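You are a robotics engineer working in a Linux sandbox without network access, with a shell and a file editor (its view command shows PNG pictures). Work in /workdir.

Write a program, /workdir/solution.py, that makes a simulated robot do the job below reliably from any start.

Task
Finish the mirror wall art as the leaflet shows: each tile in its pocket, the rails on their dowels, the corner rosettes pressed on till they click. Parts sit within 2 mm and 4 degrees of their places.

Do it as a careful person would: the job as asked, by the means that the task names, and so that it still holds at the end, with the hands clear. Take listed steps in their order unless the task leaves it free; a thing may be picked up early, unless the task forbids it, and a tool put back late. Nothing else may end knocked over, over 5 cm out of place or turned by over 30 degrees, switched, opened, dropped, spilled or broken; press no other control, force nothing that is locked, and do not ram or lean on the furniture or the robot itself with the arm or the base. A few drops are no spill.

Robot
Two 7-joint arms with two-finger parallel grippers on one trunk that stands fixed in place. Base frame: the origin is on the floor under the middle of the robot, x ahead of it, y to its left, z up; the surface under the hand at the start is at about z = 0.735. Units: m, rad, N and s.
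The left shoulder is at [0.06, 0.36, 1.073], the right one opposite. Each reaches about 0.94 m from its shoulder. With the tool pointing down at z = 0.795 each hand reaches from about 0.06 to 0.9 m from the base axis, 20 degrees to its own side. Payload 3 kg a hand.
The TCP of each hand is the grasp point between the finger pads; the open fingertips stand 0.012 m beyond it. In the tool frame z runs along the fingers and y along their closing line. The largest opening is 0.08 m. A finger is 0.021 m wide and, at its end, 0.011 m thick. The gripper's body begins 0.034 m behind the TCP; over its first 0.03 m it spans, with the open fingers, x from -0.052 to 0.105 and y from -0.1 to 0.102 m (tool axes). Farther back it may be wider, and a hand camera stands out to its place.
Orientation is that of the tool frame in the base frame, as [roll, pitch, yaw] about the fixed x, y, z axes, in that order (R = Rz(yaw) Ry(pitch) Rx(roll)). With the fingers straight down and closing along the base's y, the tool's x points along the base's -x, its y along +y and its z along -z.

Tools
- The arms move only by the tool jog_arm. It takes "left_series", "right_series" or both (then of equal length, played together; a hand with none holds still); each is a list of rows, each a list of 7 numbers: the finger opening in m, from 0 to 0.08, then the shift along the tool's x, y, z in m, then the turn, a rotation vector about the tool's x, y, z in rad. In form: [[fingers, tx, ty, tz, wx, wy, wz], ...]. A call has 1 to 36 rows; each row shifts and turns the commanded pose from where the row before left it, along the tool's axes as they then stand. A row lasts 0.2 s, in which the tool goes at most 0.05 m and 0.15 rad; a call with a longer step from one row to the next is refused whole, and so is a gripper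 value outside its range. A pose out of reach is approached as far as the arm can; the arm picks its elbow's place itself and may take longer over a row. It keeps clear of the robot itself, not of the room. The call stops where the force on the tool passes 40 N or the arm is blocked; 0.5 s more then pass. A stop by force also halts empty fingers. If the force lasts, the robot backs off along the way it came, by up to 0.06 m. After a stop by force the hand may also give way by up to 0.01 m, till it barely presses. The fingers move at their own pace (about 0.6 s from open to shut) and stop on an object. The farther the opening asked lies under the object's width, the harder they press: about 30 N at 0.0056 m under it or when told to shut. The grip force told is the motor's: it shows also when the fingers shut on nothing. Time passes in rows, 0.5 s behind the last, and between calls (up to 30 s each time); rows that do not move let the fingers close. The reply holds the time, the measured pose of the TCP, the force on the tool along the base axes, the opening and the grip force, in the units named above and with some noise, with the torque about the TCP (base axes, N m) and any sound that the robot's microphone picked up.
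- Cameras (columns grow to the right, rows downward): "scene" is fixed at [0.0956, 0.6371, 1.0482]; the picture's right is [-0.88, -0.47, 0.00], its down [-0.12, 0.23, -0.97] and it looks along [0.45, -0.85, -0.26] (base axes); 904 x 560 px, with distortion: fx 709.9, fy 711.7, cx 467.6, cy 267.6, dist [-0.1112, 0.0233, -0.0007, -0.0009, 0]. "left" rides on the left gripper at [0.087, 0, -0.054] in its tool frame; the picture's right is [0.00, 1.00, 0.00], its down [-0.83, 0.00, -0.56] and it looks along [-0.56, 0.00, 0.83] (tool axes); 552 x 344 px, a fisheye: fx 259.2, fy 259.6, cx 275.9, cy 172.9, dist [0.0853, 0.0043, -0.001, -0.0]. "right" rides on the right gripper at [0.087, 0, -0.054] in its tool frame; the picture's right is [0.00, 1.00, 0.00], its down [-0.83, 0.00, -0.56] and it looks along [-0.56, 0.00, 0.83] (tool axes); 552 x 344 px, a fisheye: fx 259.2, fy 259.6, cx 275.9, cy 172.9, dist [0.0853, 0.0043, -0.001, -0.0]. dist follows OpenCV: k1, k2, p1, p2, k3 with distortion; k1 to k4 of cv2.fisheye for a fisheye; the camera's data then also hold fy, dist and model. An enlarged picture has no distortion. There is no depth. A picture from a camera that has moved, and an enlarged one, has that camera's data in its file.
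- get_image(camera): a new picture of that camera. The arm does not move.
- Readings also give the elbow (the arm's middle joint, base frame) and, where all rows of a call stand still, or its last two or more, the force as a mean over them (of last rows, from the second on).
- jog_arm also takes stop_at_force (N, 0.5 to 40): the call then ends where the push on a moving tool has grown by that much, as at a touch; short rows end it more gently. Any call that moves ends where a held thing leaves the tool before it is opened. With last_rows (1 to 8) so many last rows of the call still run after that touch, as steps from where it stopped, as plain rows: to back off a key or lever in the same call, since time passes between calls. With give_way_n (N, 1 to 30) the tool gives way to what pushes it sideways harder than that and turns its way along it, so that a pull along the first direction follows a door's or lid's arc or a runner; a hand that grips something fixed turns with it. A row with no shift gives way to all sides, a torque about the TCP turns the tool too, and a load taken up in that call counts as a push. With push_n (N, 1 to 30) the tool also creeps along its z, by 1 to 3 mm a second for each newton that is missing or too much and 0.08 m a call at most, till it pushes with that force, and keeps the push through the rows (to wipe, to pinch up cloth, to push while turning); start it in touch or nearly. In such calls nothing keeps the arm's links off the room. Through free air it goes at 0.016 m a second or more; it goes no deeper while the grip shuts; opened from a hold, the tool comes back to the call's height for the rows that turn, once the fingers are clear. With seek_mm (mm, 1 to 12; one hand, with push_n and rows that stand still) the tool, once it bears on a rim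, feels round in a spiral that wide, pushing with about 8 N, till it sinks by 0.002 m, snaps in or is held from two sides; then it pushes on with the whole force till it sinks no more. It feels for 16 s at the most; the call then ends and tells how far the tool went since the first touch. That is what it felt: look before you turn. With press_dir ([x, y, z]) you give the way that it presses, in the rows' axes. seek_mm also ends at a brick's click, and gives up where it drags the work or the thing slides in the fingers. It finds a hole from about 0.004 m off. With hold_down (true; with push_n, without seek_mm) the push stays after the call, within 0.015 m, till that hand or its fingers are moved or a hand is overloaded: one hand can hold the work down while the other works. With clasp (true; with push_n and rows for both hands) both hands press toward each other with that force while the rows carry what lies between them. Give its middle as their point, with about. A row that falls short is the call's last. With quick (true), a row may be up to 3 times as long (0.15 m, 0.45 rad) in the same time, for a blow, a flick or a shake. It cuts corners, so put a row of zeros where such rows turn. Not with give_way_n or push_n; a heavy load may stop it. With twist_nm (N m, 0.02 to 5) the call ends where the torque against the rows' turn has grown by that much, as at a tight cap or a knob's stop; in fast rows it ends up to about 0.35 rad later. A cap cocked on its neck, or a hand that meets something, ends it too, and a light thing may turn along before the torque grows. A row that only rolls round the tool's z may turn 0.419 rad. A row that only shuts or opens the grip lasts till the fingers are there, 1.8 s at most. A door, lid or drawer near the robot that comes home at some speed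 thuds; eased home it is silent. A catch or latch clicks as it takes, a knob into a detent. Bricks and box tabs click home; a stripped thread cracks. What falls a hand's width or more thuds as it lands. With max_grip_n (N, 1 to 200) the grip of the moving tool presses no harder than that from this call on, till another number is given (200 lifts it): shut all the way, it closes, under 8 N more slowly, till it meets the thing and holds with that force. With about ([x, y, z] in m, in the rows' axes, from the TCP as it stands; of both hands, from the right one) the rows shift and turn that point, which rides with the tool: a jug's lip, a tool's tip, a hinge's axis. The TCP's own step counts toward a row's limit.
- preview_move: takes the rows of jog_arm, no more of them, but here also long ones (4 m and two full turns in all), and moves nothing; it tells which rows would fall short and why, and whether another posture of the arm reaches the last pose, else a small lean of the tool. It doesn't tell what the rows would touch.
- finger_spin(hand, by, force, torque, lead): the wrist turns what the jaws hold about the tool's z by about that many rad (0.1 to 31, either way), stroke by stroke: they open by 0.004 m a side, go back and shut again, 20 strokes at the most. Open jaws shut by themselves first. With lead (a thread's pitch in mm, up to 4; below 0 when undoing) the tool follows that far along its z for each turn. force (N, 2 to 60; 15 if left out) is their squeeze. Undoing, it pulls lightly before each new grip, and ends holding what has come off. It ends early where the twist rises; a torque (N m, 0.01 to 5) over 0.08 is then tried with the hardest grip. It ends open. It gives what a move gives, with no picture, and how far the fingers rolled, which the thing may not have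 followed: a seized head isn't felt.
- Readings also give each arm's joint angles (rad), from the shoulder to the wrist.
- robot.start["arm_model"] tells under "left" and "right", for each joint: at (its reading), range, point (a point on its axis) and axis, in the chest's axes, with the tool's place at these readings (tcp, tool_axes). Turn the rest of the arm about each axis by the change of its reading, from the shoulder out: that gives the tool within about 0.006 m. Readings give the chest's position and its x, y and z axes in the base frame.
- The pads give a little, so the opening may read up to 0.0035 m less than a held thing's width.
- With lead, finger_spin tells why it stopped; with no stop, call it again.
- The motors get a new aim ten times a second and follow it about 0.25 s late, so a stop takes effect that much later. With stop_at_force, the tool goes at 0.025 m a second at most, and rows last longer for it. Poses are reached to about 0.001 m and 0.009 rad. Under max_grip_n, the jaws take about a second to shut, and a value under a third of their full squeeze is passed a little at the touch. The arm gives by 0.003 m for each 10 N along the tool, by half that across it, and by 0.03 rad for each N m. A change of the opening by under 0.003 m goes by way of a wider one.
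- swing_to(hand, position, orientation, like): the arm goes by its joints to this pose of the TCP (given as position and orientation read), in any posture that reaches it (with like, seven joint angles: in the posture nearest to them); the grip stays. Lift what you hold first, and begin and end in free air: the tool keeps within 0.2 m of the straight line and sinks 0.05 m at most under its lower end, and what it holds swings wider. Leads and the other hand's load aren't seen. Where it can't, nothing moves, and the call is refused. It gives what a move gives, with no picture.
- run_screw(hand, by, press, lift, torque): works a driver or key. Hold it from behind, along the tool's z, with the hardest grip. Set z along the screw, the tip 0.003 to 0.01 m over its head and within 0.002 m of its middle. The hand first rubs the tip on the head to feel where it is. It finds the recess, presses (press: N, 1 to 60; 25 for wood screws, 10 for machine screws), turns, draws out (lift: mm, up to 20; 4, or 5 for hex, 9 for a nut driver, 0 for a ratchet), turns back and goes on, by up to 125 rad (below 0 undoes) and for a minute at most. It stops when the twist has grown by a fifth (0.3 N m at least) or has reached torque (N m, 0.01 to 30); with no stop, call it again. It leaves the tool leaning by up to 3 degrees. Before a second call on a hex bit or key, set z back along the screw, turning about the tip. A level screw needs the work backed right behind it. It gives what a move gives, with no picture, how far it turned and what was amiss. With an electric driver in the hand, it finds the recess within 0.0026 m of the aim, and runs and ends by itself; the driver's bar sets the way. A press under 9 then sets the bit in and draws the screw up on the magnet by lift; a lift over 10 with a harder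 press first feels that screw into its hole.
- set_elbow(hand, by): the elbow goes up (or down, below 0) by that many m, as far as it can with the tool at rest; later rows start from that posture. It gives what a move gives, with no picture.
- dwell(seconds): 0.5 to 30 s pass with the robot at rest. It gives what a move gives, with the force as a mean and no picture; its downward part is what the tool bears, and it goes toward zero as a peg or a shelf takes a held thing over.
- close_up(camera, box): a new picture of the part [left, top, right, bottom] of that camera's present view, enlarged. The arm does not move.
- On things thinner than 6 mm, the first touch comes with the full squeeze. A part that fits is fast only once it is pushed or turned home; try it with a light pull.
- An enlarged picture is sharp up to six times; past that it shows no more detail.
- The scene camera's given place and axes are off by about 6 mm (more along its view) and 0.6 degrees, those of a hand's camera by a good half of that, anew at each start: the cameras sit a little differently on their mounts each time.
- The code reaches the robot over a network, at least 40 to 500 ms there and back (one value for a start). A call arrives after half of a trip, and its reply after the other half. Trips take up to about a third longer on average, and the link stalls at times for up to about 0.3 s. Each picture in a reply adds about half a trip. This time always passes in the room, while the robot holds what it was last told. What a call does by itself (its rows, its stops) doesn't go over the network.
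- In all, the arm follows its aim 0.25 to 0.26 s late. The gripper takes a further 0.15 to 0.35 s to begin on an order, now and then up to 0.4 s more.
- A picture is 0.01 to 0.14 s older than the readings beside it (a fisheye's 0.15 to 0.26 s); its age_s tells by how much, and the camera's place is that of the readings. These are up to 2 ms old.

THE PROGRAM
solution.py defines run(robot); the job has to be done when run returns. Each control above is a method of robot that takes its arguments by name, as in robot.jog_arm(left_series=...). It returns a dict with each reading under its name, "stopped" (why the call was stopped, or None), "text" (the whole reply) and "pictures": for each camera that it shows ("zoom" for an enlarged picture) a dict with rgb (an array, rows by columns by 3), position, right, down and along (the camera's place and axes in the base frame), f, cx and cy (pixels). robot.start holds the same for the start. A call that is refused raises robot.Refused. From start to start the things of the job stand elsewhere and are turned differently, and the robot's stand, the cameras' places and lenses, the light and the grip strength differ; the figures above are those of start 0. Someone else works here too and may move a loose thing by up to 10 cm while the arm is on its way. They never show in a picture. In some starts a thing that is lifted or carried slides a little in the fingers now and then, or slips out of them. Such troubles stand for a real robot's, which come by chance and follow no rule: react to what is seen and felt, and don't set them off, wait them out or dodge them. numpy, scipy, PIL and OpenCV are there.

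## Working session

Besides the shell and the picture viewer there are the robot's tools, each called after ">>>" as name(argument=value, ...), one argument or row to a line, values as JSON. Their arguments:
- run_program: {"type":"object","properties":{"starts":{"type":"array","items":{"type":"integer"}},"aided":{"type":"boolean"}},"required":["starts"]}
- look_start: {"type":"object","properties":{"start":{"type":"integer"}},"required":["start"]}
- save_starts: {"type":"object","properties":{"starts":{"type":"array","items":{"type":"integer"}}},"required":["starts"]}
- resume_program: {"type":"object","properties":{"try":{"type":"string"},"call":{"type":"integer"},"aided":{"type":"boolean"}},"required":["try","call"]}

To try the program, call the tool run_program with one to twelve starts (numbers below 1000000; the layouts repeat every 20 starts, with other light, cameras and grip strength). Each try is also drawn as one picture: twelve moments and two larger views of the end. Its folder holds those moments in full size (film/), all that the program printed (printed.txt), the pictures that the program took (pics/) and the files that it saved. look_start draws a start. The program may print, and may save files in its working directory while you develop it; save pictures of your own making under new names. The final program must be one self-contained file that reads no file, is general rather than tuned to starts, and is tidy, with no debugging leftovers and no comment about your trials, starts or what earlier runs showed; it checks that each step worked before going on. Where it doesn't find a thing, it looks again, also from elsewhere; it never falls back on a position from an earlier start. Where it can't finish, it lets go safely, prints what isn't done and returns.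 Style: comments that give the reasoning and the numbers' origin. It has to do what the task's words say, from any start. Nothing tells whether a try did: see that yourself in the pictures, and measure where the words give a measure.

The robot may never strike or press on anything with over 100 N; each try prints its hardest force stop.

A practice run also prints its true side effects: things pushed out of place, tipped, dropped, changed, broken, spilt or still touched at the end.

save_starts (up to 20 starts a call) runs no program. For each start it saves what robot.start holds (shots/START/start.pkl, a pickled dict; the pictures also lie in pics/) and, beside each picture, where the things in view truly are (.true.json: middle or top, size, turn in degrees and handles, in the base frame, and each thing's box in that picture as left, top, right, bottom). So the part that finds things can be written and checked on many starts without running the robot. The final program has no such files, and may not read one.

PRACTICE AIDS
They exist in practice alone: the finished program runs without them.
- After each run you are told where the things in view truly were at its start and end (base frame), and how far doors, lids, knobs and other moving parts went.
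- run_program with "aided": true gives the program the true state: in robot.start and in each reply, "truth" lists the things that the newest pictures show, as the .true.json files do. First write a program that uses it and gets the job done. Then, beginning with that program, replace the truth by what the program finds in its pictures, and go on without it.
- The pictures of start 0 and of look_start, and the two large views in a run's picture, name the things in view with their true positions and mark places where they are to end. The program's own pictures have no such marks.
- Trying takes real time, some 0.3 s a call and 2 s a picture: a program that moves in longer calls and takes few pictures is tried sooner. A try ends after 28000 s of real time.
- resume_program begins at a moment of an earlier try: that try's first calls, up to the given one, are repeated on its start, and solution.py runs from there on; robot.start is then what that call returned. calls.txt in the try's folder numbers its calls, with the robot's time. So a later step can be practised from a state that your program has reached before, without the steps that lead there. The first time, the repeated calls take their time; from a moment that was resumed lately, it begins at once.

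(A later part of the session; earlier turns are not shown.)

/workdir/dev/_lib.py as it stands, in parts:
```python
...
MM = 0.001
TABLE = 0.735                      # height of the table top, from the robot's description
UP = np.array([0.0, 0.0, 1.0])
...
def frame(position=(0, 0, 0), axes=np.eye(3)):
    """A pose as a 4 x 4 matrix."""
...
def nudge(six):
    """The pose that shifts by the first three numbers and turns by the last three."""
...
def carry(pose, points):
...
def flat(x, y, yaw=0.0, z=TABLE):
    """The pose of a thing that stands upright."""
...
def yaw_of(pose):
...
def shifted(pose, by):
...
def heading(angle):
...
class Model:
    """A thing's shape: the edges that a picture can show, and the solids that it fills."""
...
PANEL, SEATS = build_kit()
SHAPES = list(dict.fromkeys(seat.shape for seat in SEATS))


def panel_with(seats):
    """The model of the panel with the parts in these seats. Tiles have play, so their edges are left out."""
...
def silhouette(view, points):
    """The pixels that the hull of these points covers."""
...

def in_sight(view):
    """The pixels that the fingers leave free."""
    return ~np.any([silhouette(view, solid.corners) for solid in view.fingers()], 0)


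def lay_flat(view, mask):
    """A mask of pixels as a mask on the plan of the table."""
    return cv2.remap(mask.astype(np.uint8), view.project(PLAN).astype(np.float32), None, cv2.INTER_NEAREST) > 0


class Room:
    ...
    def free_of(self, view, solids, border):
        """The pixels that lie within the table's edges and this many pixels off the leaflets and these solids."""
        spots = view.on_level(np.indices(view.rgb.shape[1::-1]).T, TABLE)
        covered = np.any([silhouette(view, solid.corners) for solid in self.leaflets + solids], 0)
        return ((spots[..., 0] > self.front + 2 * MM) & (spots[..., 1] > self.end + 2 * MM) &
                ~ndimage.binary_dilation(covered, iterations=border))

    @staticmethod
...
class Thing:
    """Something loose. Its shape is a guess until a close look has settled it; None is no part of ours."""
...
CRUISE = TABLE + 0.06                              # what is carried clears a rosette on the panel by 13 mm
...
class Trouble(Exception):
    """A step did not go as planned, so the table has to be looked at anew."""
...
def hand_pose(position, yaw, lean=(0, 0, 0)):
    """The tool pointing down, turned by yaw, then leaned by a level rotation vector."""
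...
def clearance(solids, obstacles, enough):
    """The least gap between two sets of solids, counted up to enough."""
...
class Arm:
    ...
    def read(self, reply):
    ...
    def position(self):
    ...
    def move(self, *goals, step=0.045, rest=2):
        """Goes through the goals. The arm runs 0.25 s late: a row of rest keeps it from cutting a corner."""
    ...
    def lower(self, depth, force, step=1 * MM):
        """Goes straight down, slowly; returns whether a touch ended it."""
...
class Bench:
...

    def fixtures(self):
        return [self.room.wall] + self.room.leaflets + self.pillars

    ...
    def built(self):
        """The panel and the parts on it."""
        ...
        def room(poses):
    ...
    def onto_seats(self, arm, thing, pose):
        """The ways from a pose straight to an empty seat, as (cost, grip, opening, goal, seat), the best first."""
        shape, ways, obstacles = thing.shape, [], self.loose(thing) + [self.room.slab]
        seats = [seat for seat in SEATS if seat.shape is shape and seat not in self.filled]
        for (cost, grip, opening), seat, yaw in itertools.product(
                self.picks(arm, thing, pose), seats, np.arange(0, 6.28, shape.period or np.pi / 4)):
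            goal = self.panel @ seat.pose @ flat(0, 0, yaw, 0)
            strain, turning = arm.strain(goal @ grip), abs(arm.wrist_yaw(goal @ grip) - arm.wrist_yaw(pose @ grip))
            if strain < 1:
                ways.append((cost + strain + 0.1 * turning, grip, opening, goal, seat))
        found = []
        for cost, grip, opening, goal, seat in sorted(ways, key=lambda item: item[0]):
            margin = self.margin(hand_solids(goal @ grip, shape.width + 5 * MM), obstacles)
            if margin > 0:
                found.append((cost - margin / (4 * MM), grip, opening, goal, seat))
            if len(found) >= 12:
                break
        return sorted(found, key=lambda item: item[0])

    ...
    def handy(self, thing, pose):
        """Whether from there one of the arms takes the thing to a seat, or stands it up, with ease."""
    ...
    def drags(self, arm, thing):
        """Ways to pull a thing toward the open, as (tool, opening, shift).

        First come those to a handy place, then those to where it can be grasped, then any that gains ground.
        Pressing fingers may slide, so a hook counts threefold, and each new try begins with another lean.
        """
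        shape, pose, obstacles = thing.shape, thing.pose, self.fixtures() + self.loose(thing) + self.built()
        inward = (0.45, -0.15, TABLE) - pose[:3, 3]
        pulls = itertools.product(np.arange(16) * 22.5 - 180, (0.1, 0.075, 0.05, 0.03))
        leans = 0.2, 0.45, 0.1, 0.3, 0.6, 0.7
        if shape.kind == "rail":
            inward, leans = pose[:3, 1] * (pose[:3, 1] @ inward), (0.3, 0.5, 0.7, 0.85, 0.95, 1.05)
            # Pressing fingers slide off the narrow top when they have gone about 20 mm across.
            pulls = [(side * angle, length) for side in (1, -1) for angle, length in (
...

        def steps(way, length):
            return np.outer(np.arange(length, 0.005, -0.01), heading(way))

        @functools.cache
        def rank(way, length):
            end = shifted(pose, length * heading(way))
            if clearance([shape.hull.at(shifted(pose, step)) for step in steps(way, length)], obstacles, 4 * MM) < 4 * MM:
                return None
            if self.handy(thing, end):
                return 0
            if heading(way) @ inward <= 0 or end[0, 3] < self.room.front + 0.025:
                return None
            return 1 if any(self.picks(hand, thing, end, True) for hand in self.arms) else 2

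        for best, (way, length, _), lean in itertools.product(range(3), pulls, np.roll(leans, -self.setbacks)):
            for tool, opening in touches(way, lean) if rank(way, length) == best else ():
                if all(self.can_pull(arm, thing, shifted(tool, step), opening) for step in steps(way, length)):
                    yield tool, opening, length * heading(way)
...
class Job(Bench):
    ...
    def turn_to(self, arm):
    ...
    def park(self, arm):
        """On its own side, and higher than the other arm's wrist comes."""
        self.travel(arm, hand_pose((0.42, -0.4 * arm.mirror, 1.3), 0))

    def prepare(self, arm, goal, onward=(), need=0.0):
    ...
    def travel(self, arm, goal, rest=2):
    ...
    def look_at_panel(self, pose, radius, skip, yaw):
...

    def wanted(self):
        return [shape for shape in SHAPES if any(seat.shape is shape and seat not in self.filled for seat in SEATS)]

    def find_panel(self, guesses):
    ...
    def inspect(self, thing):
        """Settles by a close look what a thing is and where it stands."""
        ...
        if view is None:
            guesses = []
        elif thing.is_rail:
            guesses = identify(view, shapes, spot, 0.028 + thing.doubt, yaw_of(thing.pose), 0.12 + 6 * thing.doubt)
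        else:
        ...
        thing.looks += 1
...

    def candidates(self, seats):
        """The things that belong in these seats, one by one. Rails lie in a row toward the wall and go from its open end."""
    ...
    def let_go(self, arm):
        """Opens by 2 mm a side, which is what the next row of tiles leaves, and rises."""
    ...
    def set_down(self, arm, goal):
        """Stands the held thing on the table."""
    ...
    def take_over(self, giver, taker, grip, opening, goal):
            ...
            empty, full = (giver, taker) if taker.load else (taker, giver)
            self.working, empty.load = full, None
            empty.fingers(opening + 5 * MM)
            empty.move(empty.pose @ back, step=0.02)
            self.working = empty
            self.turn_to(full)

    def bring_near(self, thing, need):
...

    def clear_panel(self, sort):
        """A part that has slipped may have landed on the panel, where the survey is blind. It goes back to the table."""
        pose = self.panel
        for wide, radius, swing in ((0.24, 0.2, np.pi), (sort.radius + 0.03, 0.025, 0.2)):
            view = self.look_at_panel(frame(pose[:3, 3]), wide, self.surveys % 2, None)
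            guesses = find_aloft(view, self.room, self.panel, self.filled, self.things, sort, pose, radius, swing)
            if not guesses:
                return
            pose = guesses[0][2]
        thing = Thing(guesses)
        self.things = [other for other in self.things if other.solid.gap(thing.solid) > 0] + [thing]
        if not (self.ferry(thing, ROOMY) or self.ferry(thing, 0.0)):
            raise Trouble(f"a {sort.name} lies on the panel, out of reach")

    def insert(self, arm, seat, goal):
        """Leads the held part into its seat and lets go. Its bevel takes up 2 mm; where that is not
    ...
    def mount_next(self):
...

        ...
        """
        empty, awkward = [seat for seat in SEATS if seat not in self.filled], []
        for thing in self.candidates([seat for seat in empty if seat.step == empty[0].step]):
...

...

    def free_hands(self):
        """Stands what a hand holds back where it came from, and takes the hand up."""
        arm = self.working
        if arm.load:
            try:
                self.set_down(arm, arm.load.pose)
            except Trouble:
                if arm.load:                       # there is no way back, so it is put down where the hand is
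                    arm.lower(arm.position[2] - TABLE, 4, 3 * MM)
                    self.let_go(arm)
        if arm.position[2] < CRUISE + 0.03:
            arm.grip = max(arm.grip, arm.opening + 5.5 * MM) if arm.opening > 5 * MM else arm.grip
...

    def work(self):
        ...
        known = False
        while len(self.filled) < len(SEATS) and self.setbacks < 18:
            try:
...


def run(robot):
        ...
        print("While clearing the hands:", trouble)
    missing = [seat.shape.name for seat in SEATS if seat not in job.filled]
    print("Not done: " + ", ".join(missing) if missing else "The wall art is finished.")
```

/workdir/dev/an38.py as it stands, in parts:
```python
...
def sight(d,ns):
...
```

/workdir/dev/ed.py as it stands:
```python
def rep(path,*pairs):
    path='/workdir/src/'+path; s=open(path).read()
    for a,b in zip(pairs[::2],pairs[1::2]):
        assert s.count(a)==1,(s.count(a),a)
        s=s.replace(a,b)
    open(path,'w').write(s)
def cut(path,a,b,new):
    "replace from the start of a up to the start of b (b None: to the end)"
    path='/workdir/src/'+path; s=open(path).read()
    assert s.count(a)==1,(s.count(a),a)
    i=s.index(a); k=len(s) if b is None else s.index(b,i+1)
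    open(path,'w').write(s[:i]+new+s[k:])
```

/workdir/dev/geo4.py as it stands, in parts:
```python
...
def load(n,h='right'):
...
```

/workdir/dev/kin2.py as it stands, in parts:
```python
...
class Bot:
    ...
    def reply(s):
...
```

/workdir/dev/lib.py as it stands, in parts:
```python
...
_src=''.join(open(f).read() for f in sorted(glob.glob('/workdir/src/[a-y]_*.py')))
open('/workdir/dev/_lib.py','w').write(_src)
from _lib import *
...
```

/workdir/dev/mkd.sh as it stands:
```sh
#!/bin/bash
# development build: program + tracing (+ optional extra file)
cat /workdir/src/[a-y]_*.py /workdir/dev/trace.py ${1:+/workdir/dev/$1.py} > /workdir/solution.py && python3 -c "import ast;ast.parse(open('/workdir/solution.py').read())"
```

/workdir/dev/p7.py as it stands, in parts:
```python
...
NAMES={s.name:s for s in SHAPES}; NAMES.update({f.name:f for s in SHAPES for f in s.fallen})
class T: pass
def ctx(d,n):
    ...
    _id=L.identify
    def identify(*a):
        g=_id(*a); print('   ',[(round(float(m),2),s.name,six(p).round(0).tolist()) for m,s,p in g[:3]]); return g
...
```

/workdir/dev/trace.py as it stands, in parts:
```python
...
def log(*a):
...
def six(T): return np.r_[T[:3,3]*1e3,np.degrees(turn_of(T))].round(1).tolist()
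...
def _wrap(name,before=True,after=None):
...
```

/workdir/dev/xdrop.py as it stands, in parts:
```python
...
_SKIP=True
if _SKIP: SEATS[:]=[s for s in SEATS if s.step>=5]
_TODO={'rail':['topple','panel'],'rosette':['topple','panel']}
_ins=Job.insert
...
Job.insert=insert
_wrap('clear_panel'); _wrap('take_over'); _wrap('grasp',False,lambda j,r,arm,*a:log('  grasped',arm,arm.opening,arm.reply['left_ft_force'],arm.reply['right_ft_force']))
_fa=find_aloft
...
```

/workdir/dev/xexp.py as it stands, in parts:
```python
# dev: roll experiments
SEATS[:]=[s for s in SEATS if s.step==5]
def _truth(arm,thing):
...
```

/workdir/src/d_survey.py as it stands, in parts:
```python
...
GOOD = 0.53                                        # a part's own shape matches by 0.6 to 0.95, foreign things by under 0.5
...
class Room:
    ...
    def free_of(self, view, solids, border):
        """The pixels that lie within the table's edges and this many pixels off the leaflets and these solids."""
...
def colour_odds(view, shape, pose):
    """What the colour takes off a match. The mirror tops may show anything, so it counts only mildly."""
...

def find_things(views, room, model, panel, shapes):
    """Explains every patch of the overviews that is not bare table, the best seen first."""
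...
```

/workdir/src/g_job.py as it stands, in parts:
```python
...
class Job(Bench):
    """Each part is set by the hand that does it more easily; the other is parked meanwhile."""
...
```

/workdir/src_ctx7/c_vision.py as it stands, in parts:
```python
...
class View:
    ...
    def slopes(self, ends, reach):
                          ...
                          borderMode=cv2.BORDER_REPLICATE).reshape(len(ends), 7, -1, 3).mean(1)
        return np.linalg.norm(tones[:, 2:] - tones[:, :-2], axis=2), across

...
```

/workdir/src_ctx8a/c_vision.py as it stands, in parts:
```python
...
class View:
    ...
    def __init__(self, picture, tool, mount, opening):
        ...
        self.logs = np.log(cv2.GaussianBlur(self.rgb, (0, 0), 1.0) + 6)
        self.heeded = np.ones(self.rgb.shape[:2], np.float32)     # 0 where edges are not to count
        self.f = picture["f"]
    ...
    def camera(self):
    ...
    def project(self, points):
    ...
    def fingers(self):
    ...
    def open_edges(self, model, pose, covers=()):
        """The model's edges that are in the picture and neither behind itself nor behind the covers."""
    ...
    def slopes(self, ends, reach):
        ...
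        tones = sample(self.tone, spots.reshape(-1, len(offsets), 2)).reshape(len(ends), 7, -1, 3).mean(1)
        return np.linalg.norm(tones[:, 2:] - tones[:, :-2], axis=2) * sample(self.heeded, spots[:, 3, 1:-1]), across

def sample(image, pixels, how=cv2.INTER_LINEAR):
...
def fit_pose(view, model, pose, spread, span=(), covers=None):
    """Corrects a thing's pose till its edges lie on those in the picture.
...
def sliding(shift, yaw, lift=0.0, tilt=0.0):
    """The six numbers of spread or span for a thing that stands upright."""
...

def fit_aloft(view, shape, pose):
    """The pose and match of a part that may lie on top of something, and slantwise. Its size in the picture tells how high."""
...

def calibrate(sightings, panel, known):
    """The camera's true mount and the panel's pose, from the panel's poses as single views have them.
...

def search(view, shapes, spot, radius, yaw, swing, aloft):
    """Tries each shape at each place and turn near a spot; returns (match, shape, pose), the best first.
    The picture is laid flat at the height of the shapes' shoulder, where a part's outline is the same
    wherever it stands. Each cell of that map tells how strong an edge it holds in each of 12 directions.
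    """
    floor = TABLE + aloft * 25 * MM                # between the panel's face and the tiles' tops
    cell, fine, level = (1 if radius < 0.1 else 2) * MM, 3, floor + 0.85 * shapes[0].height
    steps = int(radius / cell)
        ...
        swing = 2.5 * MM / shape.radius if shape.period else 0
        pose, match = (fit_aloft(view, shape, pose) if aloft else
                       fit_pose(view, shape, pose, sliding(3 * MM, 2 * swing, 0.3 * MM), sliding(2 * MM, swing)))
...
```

```bash
cd /workdir/dev; cat > _e.py <<'EOF'
from ed import *
rep('c_vision.py',"     # 0 where edges are not to count","     # 0 where a search is not to look",
"axis=2) * sample(self.heeded, spots[:, 3, 1:-1]), across","axis=2), across",
"def search(view, shapes, spot, radius, yaw, swing, aloft):","def search(view, shapes, spot, radius, yaw, swing, props):",
"""    floor = TABLE + aloft * 25 * MM                # between the panel's face and the tiles' tops
""","""    floor = TABLE + bool(props) * 25 * MM          # between the panel's face and the tiles' tops
""",
"(fit_aloft(view, shape, pose) if aloft else","(fit_aloft(view, shape, pose, props) if props else",
"""    wherever it stands. Each cell of that map tells how strong an edge it holds in each of 12 directions.
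""","""    wherever it stands. Each cell of that map tells how strong an edge it holds in each of 12 directions.
    The part lies on the table, or else on the props.
""")
cut('c_vision.py',"def fit_aloft(","def calibrate(",'''def let_down(shape, pose, props):
    """The pose in which a part comes to rest on the props, if it is let down here and may tilt along its length."""
    place, pitches = flat(*pose[:2, 3], yaw_of(pose), 0), np.linspace(-0.3, 0.3, 61)
    foot = np.outer(np.linspace(-0.8, 0.8, 41), (shape.radius, 0, 0))
    tops = [np.where(prop.heights(carry(place, foot) + UP * prop.corners[:, 2].mean()).max(1) < 4 * MM, prop.box[1][2], TABLE)
            for prop in props]
    heights = (np.max(tops, 0) + np.outer(pitches, foot[:, 0])).max(1)
    best = (heights + MM * np.abs(pitches)).argmin()
    return place @ nudge((0, 0, heights[best], 0, pitches[best], 0))


def fit_aloft(view, shape, pose, props):
    """The pose and match of a part that rests on the props somewhere along the line of sight."""
    ray, swing = view.camera[:3, 3] - pose[:3, 3], (0.06 if shape.kind == "rail" else 0.3) * bool(shape.period)
    fits = []
    for z in (9 * MM, 21 * MM, 31 * MM):           # the heights of the panel's ledge, of its face and of the parts on it
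        fit = shifted(pose, ray / ray[2] * (TABLE + z - pose[2, 3]))
        for span in (8 * MM, 3 * MM):
            fit, match = fit_pose(view, shape, let_down(shape, fit, props), sliding(4 * MM, swing, 1 * MM, 0.02), sliding(span, swing))
        fits.append((fit, match))
    return max(fits, key=lambda fit: fit[1])


''')
cut('d_survey.py',"def identify(","def find_things(",'''def identify(view, shapes, spot, radius, yaw=0.0, swing=np.pi, props=()):
    """The likeliest shapes and poses of the thing near a spot, as (match, shape, pose)."""
    found = []
    for _, group in itertools.groupby(shapes, lambda shape: (shape.kind, shape.upright is shape)):
        for match, shape, pose in search(view, list(group), spot, radius, yaw, swing, props):
            # A short rail's edges fit a long rail as well, but a long one's fit a short rail only by two thirds.
            # So, too, the farther a part is turned over, the plainer it looks and the more things it fits.
            odds = 0.1 * (shape.upright.name == "long rail") - 0.1 * (1 - shape.fall[2, 2])
            found.append((match + odds - (0 if props else colour_odds(view, shape, pose)), shape, pose))
    return sorted(found, key=lambda item: -item[0])


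def find_aloft(view, room, panel, seats, things, sort, pose, radius, swing):
    """Guesses at a part of this sort that lies on the panel, or leans on it, near a pose.

    The search passes over what could be mistaken for it: the things that stand apart, the parts of
    its kind that are in their seats, and for a straight part the panel's own edges.
    """
    props = [solid.at(panel) for solid in panel_with(seats).solids]
    lines = [carry(seat.pose, seat.shape.edges) for seat in seats if seat.shape.kind == sort.kind]
    model = Model(np.vstack([PANEL.edges[:None if sort.period else 1], *lines]), panel_with(seats).solids)
    width = int(3 * MM * view.f / np.linalg.norm(view.camera[:3, 3] - panel[:3, 3])) + 1
    others = [thing.solid for thing in things if min(map(thing.solid.gap, props)) > 0.015 or thing.match > GOOD + 0.15]
    view.heeded[:] = room.free_of(view, view.fingers() + others, width)
    for line in view.project(carry(panel, view.open_edges(model, panel))):
        cv2.line(view.heeded, *np.rint(line).astype(int), 0, width)
    return [(match, shape, found) for match, shape, found
            in identify(view, [sort, *sort.fallen], pose[:3, 3], radius, yaw_of(pose), swing, props)
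            if match > GOOD and found[2, 3] > TABLE + 3 * MM]


''')
EOF
python3 _e.py; cat > p8.py <<'EOF'
from p7 import *
import sys
def job(a):
    d,n,sort,at=a; out=[]
    v,r,P,seats,things=ctx(d,n); t=time.time()
    g=find_aloft(v,r,P,seats,things,NAMES[sort],P if at is None else flat(at[0],at[1],np.radians(at[2])),*((0.2,np.pi) if at is None else (0.025,0.2)))
    return f"{d} {n} {sort} {[(round(float(m),2),s.name,six(p).round(0).tolist()) for m,s,p in g[:2]]} {time.time()-t:.0f}s"
A=[('045_start9',75,'rosette',None),('045_start9',76,'rosette',(.373,-.347,0)),('045_start9',122,'rosette',None),('045_start3',76,'rosette',None),('045_start3',128,'rosette',None),('045_start5',34,'long rail',None),('045_start5',35,'long rail',(.482,-.32,6.8)),('045_start5',58,'long rail',None),('045_start5',73,'long rail',(.476,-.322,10)),('045_start7',40,'long rail',None),('045_start7',41,'long rail',(.497,-.166,-57)),
 ('045_start0',25,'long rail',None),('045_start0',36,'short rail',None),('045_start7',61,'long rail',None),('045_start7',61,'short rail',None),('045_start3',66,'rosette',None),('045_start9',65,'rosette',None)]
if __name__=='__main__':
    from multiprocessing import Pool
    for r in Pool(2).imap(job,A): print(r,flush=True)
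EOF
export OMP_NUM_THREADS=1 OPENBLAS_NUM_THREADS=1; python3 p8.py; grep -A3 "X dropped panel" ../runs/045_start2/log.txt | cut -c1-200; grep "aloft\|X dropped" ../runs/045_start2/log.txt | head -8 | cut -c1-220
```

```text
045_start9 75 rosette [(0.64, 'rosette', [370.0, -361.0, 766.0, -12.0, -13.0, -89.0])] 1s
045_start9 76 rosette [(0.78, 'rosette', [371.0, -351.0, 756.0, -1.0, 0.0, 0.0])] 1s
045_start9 122 rosette [(0.68, 'rosette', [370.0, -358.0, 764.0, -13.0, -13.0, -89.0])] 1s
045_start3 76 rosette [(0.79, 'rosette', [591.0, -262.0, 756.0, -1.0, -2.0, 87.0]), (0.61, 'rosette on its side', [593.0, -337.0, 762.0, -0.0, -18.0, -3.0])] 1s
045_start3 128 rosette [(0.68, 'rosette', [591.0, -262.0, 756.0, -1.0, 1.0, 87.0])] 1s
045_start5 34 long rail [(0.95, 'long rail', [480.0, -320.0, 756.0, -0.0, 5.0, -173.0]), (0.59, 'long rail on its side', [451.0, -198.0, 757.0, -3.0, -3.0, 90.0])] 15s
045_start5 35 long rail [(0.96, 'long rail', [480.0, -321.0, 756.0, 1.0, 0.0, 7.0]), (0.68, 'long rail on its other side', [480.0, -321.0, 758.0, 5.0, -0.0, 7.0])] 2s
045_start5 58 long rail [(0.96, 'long rail', [480.0, -321.0, 756.0, 0.0, 5.0, -172.0]), (0.6, 'long rail on its side', [451.0, -201.0, 757.0, -3.0, -2.0, 90.0])] 16s
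045_start5 73 long rail [(0.97, 'long rail', [480.0, -322.0, 756.0, 1.0, 0.0, 9.0]), (0.82, 'long rail upside down', [480.0, -322.0, 756.0, -0.0, -0.0, 9.0])] 2s
045_start7 40 long rail [(0.96, 'long rail', [494.0, -168.0, 756.0, -2.0, 2.0, -59.0]), (0.79, 'long rail on its side', [498.0, -166.0, 755.0, 2.0, 1.0, 121.0])] 14s
045_start7 41 long rail [(0.98, 'long rail', [495.0, -168.0, 757.0, -1.0, -1.0, -60.0]), (0.72, 'long rail on its side', [492.0, -170.0, 757.0, 2.0, -0.0, -59.0])] 2s
045_start0 25 long rail [(0.72, 'long rail', [419.0, -219.0, 757.0, -2.0, -2.0, 87.0]), (0.71, 'long rail upside down', [419.0, -219.0, 757.0, -2.0, -3.0, 87.0])] 14s
045_start0 36 short rail [(0.62, 'short rail', [421.0, -188.0, 756.0, -1.0, -2.0, 87.0]), (0.57, 'short rail on its other side', [423.0, -185.0, 757.0, 2.0, -2.0, -93.0])] 6s
045_start7 61 long rail [(0.77, 'long rail', [354.0, -241.0, 757.0, 1.0, -0.0, -84.0]), (0.73, 'long rail on its other side', [351.0, -238.0, 755.0, -2.0, -1.0, 96.0])] 15s
045_start7 61 short rail [(0.65, 'short rail', [353.0, -237.0, 756.0, -0.0, 0.0, -84.0]), (0.57, 'short rail on its side', [353.0, -199.0, 756.0, -0.0, 1.0, -84.0])] 5s
045_start3 66 rosette [] 1s
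045_start9 65 rosette [] 1s
208s c98 X dropped panel <long rail 0.98 [0.567, -0.474]> [[[0.53, -0.409, 0.747], -2.0, 123], [[0.493, -0.281, 0.767], 18.0, 0], [[0.546, -0.556, 0.746], 0.0, 0], [[0.539, -0.612, 0.746], 8.0, 0]]
208s c98 TROUBLE injected drop
208s c98 survey
236s c113     fit v37 panel 0.849 [-0.6, 0.3, 0.0, 0.0, 0.0, -1.1]
118s c57 X dropped topple <long rail 0.93 [0.533, -0.424]> [[[0.53, -0.409, 0.747], -2.0, 123], [[0.567, -0.474, 0.746], -4.0, 0], [[0.546, -0.556, 0.746], 0.0, 0], [[0.539, -0.612, 0.746], 8.0, 0]]
157s c75   aloft v25 []
208s c98 X dropped panel <long rail 0.98 [0.567, -0.474]> [[[0.53, -0.409, 0.747], -2.0, 123], [[0.493, -0.281, 0.767], 18.0, 0], [[0.546, -0.556, 0.746], 0.0, 0], [[0.539, -0.612, 0.746], 8.0, 0]]
246s c116   aloft v38 [[0.63, 'long rail', [494.6, -279.4, 754.4, 1.0, 2.4, -162.5]]]
262s c119   aloft v39 [[0.74, 'long rail', [494.0, -280.3, 756.0, -0.1, 1.2, -162.4]]]
348s c163   aloft v52 [[0.6, 'long rail on its other side', [528.2, -399.1, 763.1, 14.6, 2.3, 173.5]], [0.58, 'long rail on its side', [529.9, -400.3, 760.5, -2.3, 5.1, -4.3]]]
364s c166   aloft v53 []
619s c290   aloft v80 []
```

```bash
cd /workdir/dev; cat > _e.py <<'EOF'
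from ed import *
cut('d_survey.py',"def in_sight(","def lay_flat(",'''def covered_by(view, solids, border=0):
    """The pixels that show these solids or are within so many pixels of them."""
    mask = np.zeros(view.rgb.shape[:2], bool)
    for solid in solids:
        mask |= silhouette(view, solid.corners)
    return ndimage.binary_dilation(mask, iterations=border) if border else mask


def in_sight(view):
    """The pixels that the fingers leave free."""
    return ~covered_by(view, view.fingers())


''')
rep('d_survey.py',"""        covered = np.any([silhouette(view, solid.corners) for solid in self.leaflets + solids], 0)
        return ((spots[..., 0] > self.front + 2 * MM) & (spots[..., 1] > self.end + 2 * MM) &
                ~ndimage.binary_dilation(covered, iterations=border))
""","""        within = (spots[..., 0] > self.front + 2 * MM) & (spots[..., 1] > self.end + 2 * MM)
        return within & ~covered_by(view, self.leaflets + solids, border)
""")
rep('g_job.py',"""        elif thing.is_rail:
            guesses""","""        elif thing.is_rail:                        # a rail beside it would fit just as well
            beside = [other.solid for other in self.things if other.match > GOOD + 0.1 and other.solid.gap(thing.solid) > 2 * MM]
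            view.heeded[covered_by(view, beside, 3)] = 0
            guesses""",
"""        self.travel(arm, hand_pose((0.42, -0.4 * arm.mirror, 1.3), 0))
""","""        place = (0.42, -0.4 * arm.mirror, 1.3)
        self.travel(arm, hand_pose(place, 0))
        if np.linalg.norm(arm.position - place) > 0.1:
            raise Trouble(f"the {arm.side} arm does not get out of the way")
""")
cut('g_job.py',"    def clear_panel(","        thing = Thing(guesses)",'''    def clear_panel(self, sort):
        """A part that has slipped may have landed on the panel, where the survey is blind; it is carried back to the table.

        Streaks in the panel's face can pass for a rail, so it is sought there only if the table is short of one.
        """
        pose, seats = self.panel, [seat for seat in self.empty() if seat.shape is sort]
        if len(list(self.candidates(seats))) == len(seats):
            return
        for wide, radius, swing in ((0.18 + sort.radius / 2, 0.2, np.pi), (sort.radius + 0.04, 0.025, 0.2)):
            view = self.look_at_panel(frame(pose[:3, 3]), wide, (self.surveys + 1) % 3, None)
            guesses = find_aloft(view, self.room, self.panel, self.filled, self.things, sort, pose, radius, swing)
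            if not guesses:
                return
            pose = guesses[0][2]
''')
rep('g_job.py',"""    def wanted(self):
        return [shape for shape in SHAPES if any(seat.shape is shape and seat not in self.filled for seat in SEATS)]
""","""    def wanted(self):
        return list(dict.fromkeys(seat.shape for seat in self.empty()))
""",
"empty, awkward = [seat for seat in SEATS if seat not in self.filled], []","empty, awkward = self.empty(), []",
"missing = [seat.shape.name for seat in SEATS if seat not in job.filled]","missing = [seat.shape.name for seat in job.empty()]",
"while len(self.filled) < len(SEATS) and","while self.empty() and")
cut('g_job.py',"    def free_hands(","        if arm.position[2] < CRUISE + 0.03:",'''    def free_hands(self):
        """Stands what a hand holds back where it came from, and takes the hand up."""
        arm = next((arm for arm in self.arms if arm.load), self.working)
        if arm.load:
            try:
                self.set_down(arm, arm.load.pose)
            except Trouble:
                if arm.load:                       # there is no way back, so it is put down where the hand is
                    arm.lower(arm.position[2] - TABLE, 4, 3 * MM)
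                    self.let_go(arm)
''')
rep('g_job.py',"""            self.working, empty.load = full, None
            empty.fingers(opening + 5 * MM)
            empty.move(empty.pose @ back, step=0.02)
            self.working = empty
            self.turn_to(full)
""","""            self.working, empty.load = empty, None
            empty.fingers(opening + 5 * MM)
            empty.move(empty.pose @ back, step=0.02)
            self.turn_to(full)
""")
rep('b_kit.py',"SHAPES = list(dict.fromkeys(seat.shape for seat in SEATS))\n","")
rep('f_plan.py',"""    def fixtures(self):""","""    def empty(self):
        return [seat for seat in SEATS if seat not in self.filled]

    def fixtures(self):""",
"seats = [seat for seat in SEATS if seat.shape is shape and seat not in self.filled]","seats = [seat for seat in self.empty() if seat.shape is shape]",
"""        First come those to a handy place, then those to where it can be grasped, then any that gains ground.
""","""        First come those to a handy place, then those to where it can be grasped, then any that gains ground
        or gets it off something that it lies against.
""",
"""        def steps(way, length):
            return np.outer(np.arange(length, 0.005, -0.01), heading(way))

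        @functools.cache
        def rank(way, length):
            end = shifted(pose, length * heading(way))
            if clearance([shape.hull.at(shifted(pose, step)) for step in steps(way, length)], obstacles, 4 * MM) < 4 * MM:
                return None
            if self.handy(thing, end):
                return 0
            if heading(way) @ inward <= 0 or end[0, 3] < self.room.front + 0.025:
                return None
""","""        def steps(way, length):
            return np.outer(np.arange(length, 0.005, -0.01), heading(way))

        def gap(*shifts):
            return clearance([shape.hull.at(shifted(pose, shift)) for shift in shifts], obstacles, 0.02)

        @functools.cache
        def rank(way, length):
            end = shifted(pose, length * heading(way))
            if gap(*steps(way, length)) < min(4 * MM, gap(0) + 1 * MM):
                return None
            if self.handy(thing, end):
                return 0
            gains = heading(way) @ inward > 0 or gap(length * heading(way)) > gap(0) + 0.01
            if not gains or end[0, 3] < self.room.front + 0.025:
                return None
""")
EOF
python3 _e.py; grep -n SHAPES ../src/*.py; echo 'SHAPES=list(dict.fromkeys(seat.shape for seat in SEATS))' > /tmp/x; sed -i "s/^open('\/workdir\/dev\/_lib.py','w').write(_src)/open('\/workdir\/dev\/_lib.py','w').write(_src+'\\\\nSHAPES=list(dict.fromkeys(seat.shape for seat in SEATS))\\\\n')/" lib.py; head -4 lib.py
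python3 - <<'EOF'
import glob,re,numpy as np
for d in sorted(glob.glob('/workdir/runs/03[45]_*')):
    J=[l for l in open(d+'/joints.txt')]; out=[]
    for l in open(d+'/log.txt'):
        m=re.match(r'(\d+)s c(\d+) +park (\w+)',l)
        if m:
            c=int(m[2]); side=m[3]; last=None
            for j in J:
                w=j.split(None,3)
                if int(w[0])>c:
                    if w[2]!=side: break
                    last=eval(w[3].split(']')[0]+']')
            if last: out.append(round(float(np.linalg.norm(np.array(last[:3])-(420,400 if side=='left' else -400,1300)))))
    print(d[-12:],out)
EOF
```

```text
import glob,os,sys,pickle
_src=''.join(open(f).read() for f in sorted(glob.glob('/workdir/src/[a-y]_*.py')))
open('/workdir/dev/_lib.py','w').write(_src+'\nSHAPES=list(dict.fromkeys(seat.shape for seat in SEATS))\n')
from _lib import *
/034_start42 [2, 2, 3, 1, 2, 2, 2, 0]
/034_start48 [2, 2, 2, 4, 3, 1, 2, 1]
/034_start49 [2, 0, 2, 3, 5, 2, 2, 4, 3, 2, 4, 2]
/034_start51 [1, 1, 6, 3, 6]
/034_start53 [2, 3, 3, 3, 3, 3, 3, 4, 2]
/034_start54 [1, 5, 6, 3, 4, 1, 2, 2, 5, 6, 3]
/035_start60 [3, 1, 4, 4]
/035_start61 [2, 1, 5, 3]
/035_start63 [2, 3, 3, 3, 2, 4]
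/035_start64 [0, 3, 2, 1, 1, 3, 3, 2]
/035_start65 [1, 2, 3, 4, 2, 5]
/035_start67 [1, 2, 2, 3]
/035_start69 [3, 2, 2, 4]
/035_start70 [3, 3, 3, 3]
/035_start75 [1, 1, 3, 2, 2, 1, 3]
/035_start76 [3, 1, 3, 5, 3, 5]
/035_start77 [5, 5, 3, 1]
/035_start79 [1, 3, 2, 3, 3, 5]
```

```bash
cd /workdir/dev; cat > _e.py <<'EOF'
from ed import *
rep('g_job.py',"""        if len(list(self.candidates(seats))) == len(seats):
""","""        if sum(clearance([thing.solid], self.built(), 0) > -3 * MM for thing in self.candidates(seats)) == len(seats):
""")
EOF
python3 _e.py
cat > xstop.py <<'EOF'
_wrap('clear_panel'); _wrap('take_over'); _wrap('grasp',False,lambda j,r,arm,*a:log('  grasped',arm,arm.opening,arm.reply['left_ft_force'],arm.reply['right_ft_force']))
_fa=find_aloft
def find_aloft(view,*a):
    g=_fa(view,*a); log('  aloft',view,[(round(float(m),2),s.name,six(p)) for m,s,p in g[:2]]); return g
_sv=Job.survey; _BAD=[0,0]
def survey(self):
    if len(self.filled)>_BAD[1]: _BAD[:]=[0,len(self.filled)]
    _BAD[0]+=1
    if _BAD[0]>4: self.setbacks=99; raise Trouble('dev stop')
    _sv(self)
Job.survey=survey
EOF
python3 - <<'EOF'
s=open('xdrop.py').read(); s=s[:s.index("_wrap('clear_panel')")]
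s=s.replace("s.step>=5]","s.step==5]").replace("{'rail':['topple','panel'],'rosette':['topple','panel']}","{'rail':['topple']}")
open('xdrop1.py','w').write(s+open('xstop.py').read())
EOF
./mkd.sh xdrop1
```

```text
(no output)
```

>>> run_program(
  starts=[0,7],
  aided=true,
)

```text
start 0: the program ran to its end; ended at 666 s after 297 calls; force stops 0; side effects: none; picture: runs/047_start0/film.png
truly, at the start (base frame, m): painted art panel middle [0.496, -0.216, 0.745], turned 87.0 degrees; gold mirror tile middle [0.769, 0.035, 0.742], turned 25.0 degrees; black mirror tile middle [0.544, 0.107, 0.742], turned 154.0 degrees; silver mirror tile middle [0.538, 0.032, 0.742], turned -12.0 degrees; silver mirror tile middle [0.641, 0.139, 0.742], turned 71.0 degrees; gold mirror tile middle [0.364, 0.021, 0.742], turned -7.0 degrees; silver mirror tile middle [0.429, 0.11, 0.742], turned 172.0 degrees; black mirror tile middle [0.606, -0.013, 0.742], turned -86.0 degrees; black mirror tile middle [0.345, -0.056, 0.742], turned 98.0 degrees; silver mirror tile middle [0.461, 0.212, 0.742], turned 128.0 degrees; gold mirror tile middle [0.445, 0.019, 0.742], turned 39.0 degrees; long frame rail middle [0.479, -0.412, 0.746], turned -178.0 degrees; long frame rail middle [0.506, -0.463, 0.746], turned 0.0 degrees; short frame rail middle [0.489, -0.528, 0.746], turned 5.0 degrees; short frame rail middle [0.444, -0.598, 0.746], turned -163.0 degrees; corner rosette middle [0.68, -0.032, 0.754], turned -91.0 degrees
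truly, at the end (base frame, m): painted art panel middle [0.496, -0.216, 0.745], turned 87.0 degrees; gold mirror tile middle [0.769, 0.035, 0.742], turned 25.0 degrees; black mirror tile middle [0.544, 0.107, 0.742], turned 154.0 degrees; silver mirror tile middle [0.538, 0.032, 0.742], turned -12.0 degrees; silver mirror tile middle [0.641, 0.139, 0.742], turned 71.0 degrees; gold mirror tile middle [0.364, 0.021, 0.742], turned -7.0 degrees; silver mirror tile middle [0.429, 0.11, 0.742], turned 172.0 degrees; black mirror tile middle [0.606, -0.013, 0.742], turned -86.0 degrees; black mirror tile middle [0.345, -0.056, 0.742], turned 98.0 degrees; silver mirror tile middle [0.461, 0.212, 0.742], turned 128.0 degrees; gold mirror tile middle [0.445, 0.019, 0.742], turned 39.0 degrees; long frame rail middle [0.4, -0.211, 0.755], turned 87.0 degrees; long frame rail middle [0.592, -0.221, 0.755], turned 87.0 degrees; short frame rail middle [0.488, -0.352, 0.755], turned -3.0 degrees; short frame rail middle [0.503, -0.08, 0.755], turned 177.0 degrees; corner rosette middle [0.68, -0.032, 0.754], turned -91.0 degrees
Looking again: injected drop.
Looking again: the fingers have missed the long rail.
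The wall art is finished.

start 7: the program ran to its end; ended at 406 s after 200 calls; force stops 0; side effects: none; picture: runs/047_start7/film.png
truly, at the start (base frame, m): painted art panel middle [0.425, -0.227, 0.745], turned -84.0 degrees; gold mirror tile middle [0.592, 0.18, 0.742], turned -171.0 degrees; black mirror tile middle [0.444, 0.017, 0.742], turned -140.0 degrees; silver mirror tile middle [0.425, 0.161, 0.742], turned 29.0 degrees; silver mirror tile middle [0.306, 0.116, 0.742], turned 93.0 degrees; gold mirror tile middle [0.33, 0.034, 0.742], turned -11.0 degrees; silver mirror tile middle [0.523, 0.081, 0.742], turned 148.0 degrees; black mirror tile middle [0.536, 0.008, 0.742], turned -26.0 degrees; black mirror tile middle [0.399, 0.095, 0.742], turned 172.0 degrees; silver mirror tile middle [0.394, -0.037, 0.742], turned -174.0 degrees; gold mirror tile middle [0.701, 0.12, 0.742], turned -159.0 degrees; long frame rail middle [0.403, -0.425, 0.746], turned -3.0 degrees; long frame rail middle [0.428, -0.489, 0.746], turned 1.0 degrees; short frame rail middle [0.383, -0.528, 0.746], turned 0.0 degrees; short frame rail middle [0.441, -0.584, 0.746], turned 5.0 degrees; corner rosette middle [0.62, -0.109, 0.754], turned -26.0 degrees
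truly, at the end (base frame, m): painted art panel middle [0.425, -0.227, 0.745], turned -84.0 degrees; gold mirror tile middle [0.592, 0.18, 0.742], turned -171.0 degrees; black mirror tile middle [0.444, 0.017, 0.742], turned -140.0 degrees; silver mirror tile middle [0.425, 0.161, 0.742], turned 29.0 degrees; silver mirror tile middle [0.306, 0.116, 0.742], turned 93.0 degrees; gold mirror tile middle [0.33, 0.034, 0.742], turned -11.0 degrees; silver mirror tile middle [0.523, 0.081, 0.742], turned 148.0 degrees; black mirror tile middle [0.536, 0.008, 0.742], turned -26.0 degrees; black mirror tile middle [0.399, 0.095, 0.742], turned 172.0 degrees; silver mirror tile middle [0.394, -0.037, 0.742], turned -174.0 degrees; gold mirror tile middle [0.701, 0.12, 0.742], turned -159.0 degrees; long frame rail middle [0.52, -0.216, 0.755], turned -84.0 degrees; long frame rail middle [0.33, -0.238, 0.755], turned 97.0 degrees; short frame rail middle [0.441, -0.363, 0.755], turned 7.0 degrees; short frame rail middle [0.41, -0.092, 0.755], turned 6.0 degrees; corner rosette middle [0.62, -0.109, 0.754], turned -26.0 degrees
Looking again: injected drop.
The wall art is finished.
```

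```bash
cd /workdir; cat > dev/f.sh <<'EOF'
#!/bin/bash
# f.sh run start 'sed range' width
grep -v '^[0-9]*s c[0-9]* *\(fit\|state\|lower\|held\|room\|swing\|heard\|inspect.*<None\|inspect.*<[a-z0-9 ]* -\?0\.[0-3]\)' /workdir/runs/$1_start$2/log.txt | cut -c1-${4:-180} | sed -n "$3"
EOF
chmod +x dev/f.sh; dev/f.sh 047 0 '/X dropped/,$p' | head -60; echo; dev/f.sh 047 7 '/take_over/,$p' | head -24
```

```text
119s c57 X dropped topple <long rail 0.94 [0.478, -0.412]> [[[0.458, -0.454, 0.744], -170.0, 90], [[0.509, -0.497, 0.744], 6.0, 90], [[0.489, -0.528, 0.746], 5.0, 0], [[0.444, -0.5
119s c57 TROUBLE injected drop
119s c57 survey
149s c72 clear_panel long rail
159s c75  inspect v25 <long rail on its side 0.72 [0.458, -0.451]> False [458.3, -451.0, 734.7, -170.4] [[0.71, 'long rail on its other side']]
165s c78  inspect v26 <long rail on its other side 0.82 [0.459, -0.454]> True [459.0, -453.7, 734.8, -170.5] [[0.66, 'short rail on its other side']]
171s c81  inspect v27 <short rail 0.77 [0.504, -0.527]> True [504.0, -526.5, 735.2, -175.5] [[0.71, 'long rail']]
176s c84  inspect v28 <short rail 0.86 [0.489, -0.528]> True [489.1, -527.9, 735.1, -175.4] [[0.76, 'long rail on its other side']]
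181s c87  inspect v29 <short rail 0.83 [0.444, -0.598]> True [444.1, -598.1, 735.0, -163.4] [[0.68, 'long rail']]
188s c90   aloft v30 [[0.73, 'long rail', [419.6, -218.9, 757.3, -1.6, -2.3, 86.5]], [0.66, 'long rail on its other side', [421.8, -216.8, 757.1, 1.9, -1.8, -93.4]]]
204s c93   aloft v31 [[0.62, 'long rail', [420.2, -209.5, 756.1, 0.9, 0.2, 86.7]], [0.62, 'long rail on its side', [419.5, -212.6, 756.4, -3.7, -3.6, 86.5]]]
204s c94 take right <long rail 0.62 [0.42, -0.21]> [0.0, 0.0, 25.6, 180.0] 0.03
224s c103 survey
255s c118 clear_panel long rail
266s c121  inspect v40 <long rail on its side 0.74 [0.458, -0.451]> False [458.3, -451.1, 734.7, -170.4] [[0.71, 'long rail on its other side']]
271s c124  inspect v41 <long rail on its other side 0.84 [0.459, -0.454]> True [458.8, -453.8, 734.9, -170.5] [[0.7, 'long rail upside down']]
278s c127  inspect v42 <long rail on its other side 0.71 [0.509, -0.497]> False [509.0, -497.3, 734.8, -174.1] [[0.69, 'long rail on its side']]
283s c130  inspect v43 <long rail on its other side 0.80 [0.509, -0.497]> True [509.2, -496.8, 734.8, -174.1] [[0.63, 'short rail on its other side']]
290s c133  inspect v44 <short rail 0.86 [0.489, -0.528]> True [488.9, -528.0, 735.1, -175.4] [[0.68, 'short rail upside down']]
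295s c136  inspect v45 <short rail 0.83 [0.444, -0.598]> True [444.0, -598.1, 735.1, -163.4] [[0.68, 'long rail']]
307s c139 take right <long rail on its other side 0.84 [0.459, -0.454]> [-60.0, 0.0, 19.0, 180.0] 0.034
319s c145   grasped right 0.021 [0.4, -0.1, -0.9] [-0.4, 1.0, 0.9]
325s c146 take_over right left [60.0, 8.0, 9.0, -0.0] 0.035 [532.7, 185.2, 746.0, 54.5]
342s c153   grasped left 0.018 [-0.9, 0.1, 0.2] [0.6, -0.1, 0.8]
345s c155   park right
350s c156 set_down left [532.7, 185.2, 746.0, 54.5]
366s c163  inspect v47 <long rail 0.96 [0.539, 0.18]> True [539.4, 180.0, 735.0, 53.9] [[0.86, 'short rail']]
366s c164 take left <long rail 0.96 [0.539, 0.18]> [0.0, 0.0, 25.6, -0.0] 0.03
382s c171   grasped left 0.017 [-1.3, 0.8, 2.7] [-0.7, 0.5, 0.3]
382s c171 insert left seat0 [400.1, -210.6, 744.0, 86.6]
395s c177   push True [-0.5, -0.4, 0.1, -0.2, 0.2, 0.4]
403s c182   check ['seat0'] True
403s c182   park left
418s c186 drag right <long rail on its other side 0.80 [0.509, -0.497]> [509.6, -501.4, 768.4, 95.9] 0.0 [0.03, 0.026, 0.0]
442s c194  inspect v51 <long rail on its other side 0.82 [0.516, -0.475]> True [515.6, -475.4, 734.6, -173.9] [[0.75, 'long rail on its side']]
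442s c195 take right <short rail 0.86 [0.489, -0.528]> [0.0, 0.0, 25.6, -0.0] 0.03
459s c204   grasped right 0.017 [0.9, 0.5, 0.2] [-0.2, 0.8, -0.7]
459s c204 insert right seat3 [488.2, -352.3, 744.0, 176.7]
469s c209   push True [0.5, -0.2, 0.2, 0.1, -0.2, 0.1]
477s c214   check ['seat3'] True
484s c217 take right <long rail on its other side 0.82 [0.516, -0.475]> [60.0, 0.0, 19.0, -0.0] 0.034
494s c222   grasped right 0.021 [0.5, -0.3, -0.7] [0.1, 0.6, 0.0]
500s c223 take_over right left [-60.0, 8.0, 9.0, 180.0] 0.035 [388.9, 180.9, 746.0, -83.9]
521s c233   grasped left 0.018 [-0.2, 0.8, -0.1] [0.3, -0.4, -1.2]
524s c235   park right
530s c236 set_down left [388.9, 180.9, 746.0, -83.9]
552s c245  inspect v56 <long rail 0.96 [0.381, 0.18]> True [381.1, 180.2, 734.8, -84.4] [[0.82, 'short rail']]
552s c245   park left
558s c247 take right <long rail 0.96 [0.381, 0.18]> [0.0, 0.0, 25.6, -0.0] 0.03
574s c256   grasped right 0.017 [-0.1, -0.1, -0.7] [0.8, -0.3, 0.1]
574s c256 insert right seat1 [592.5, -221.7, 744.0, -93.2]
586s c261   push True [-0.3, 0.1, -0.2, -0.2, -0.0, 0.1]
594s c266   check ['seat1'] True
594s c267 drag right <short rail 0.83 [0.444, -0.598]> [446.8, -607.6, 765.9, -73.4] 0.03 [-0.029, 0.096, 0.0]
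625s c276  inspect v60 <short rail 0.83 [0.417, -0.502]> True [417.3, -502.3, 735.0, -163.7] [[0.52, 'short rail upside down']]
625s c277 take right <short rail 0.83 [0.417, -0.502]> [0.0, 0.0, 25.6, -0.0] 0.03
641s c285   grasped right 0.017 [1.2, 0.9, 0.3] [-0.5, -0.5, 0.8]
641s c285 insert right seat2 [504.5, -80.2, 744.0, 176.6]
652s c290   push True [0.5, 0.4, 0.1, 0.1, -0.0, -0.2]
661s c295   check ['seat2'] True

264s c130 take_over right left [60.0, 8.0, 9.0, -0.0] 0.035 [571.0, -260.4, 746.0, 92.6]
277s c136   grasped left 0.017 [0.8, -0.3, 0.4] [-0.2, -0.8, -0.2]
281s c138   park right
286s c139 set_down left [571.0, -260.4, 746.0, 92.6]
299s c146  inspect v36 <long rail 0.96 [0.579, -0.258]> True [578.8, -258.4, 735.1, 92.1] [[0.78, 'short rail']]
299s c146   park left
306s c148 take right <long rail 0.96 [0.579, -0.258]> [0.0, 0.0, 25.6, 180.0] 0.03
320s c156   grasped right 0.017 [0.5, -0.4, 0.2] [-0.4, -0.2, 0.4]
320s c156 insert right seat0 [520.7, -216.5, 744.0, 96.4]
330s c161   push True [0.6, 0.3, -0.0, -0.0, -0.1, -0.2]
338s c166   check ['seat0'] True
338s c167 drag right <short rail 0.90 [0.441, -0.584]> [442.0, -594.2, 765.9, -85.3] 0.03 [-0.008, 0.1, 0.0]
370s c179  inspect v40 <short rail 0.79 [0.433, -0.484]> True [433.3, -484.1, 734.7, -175.4] [[0.59, 'short rail on its side']]
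370s c180 take right <short rail 0.79 [0.433, -0.484]> [0.0, 0.0, 25.6, -0.0] 0.03
384s c188   grasped right 0.017 [-0.3, 0.5, 0.5] [0.7, 0.0, 0.2]
384s c188 insert right seat3 [410.3, -91.6, 744.0, -173.7]
395s c193   push True [0.4, -0.1, -0.4, -0.2, 0.3, -0.0]
401s c198   check ['seat3'] True
401s c198   park right
```

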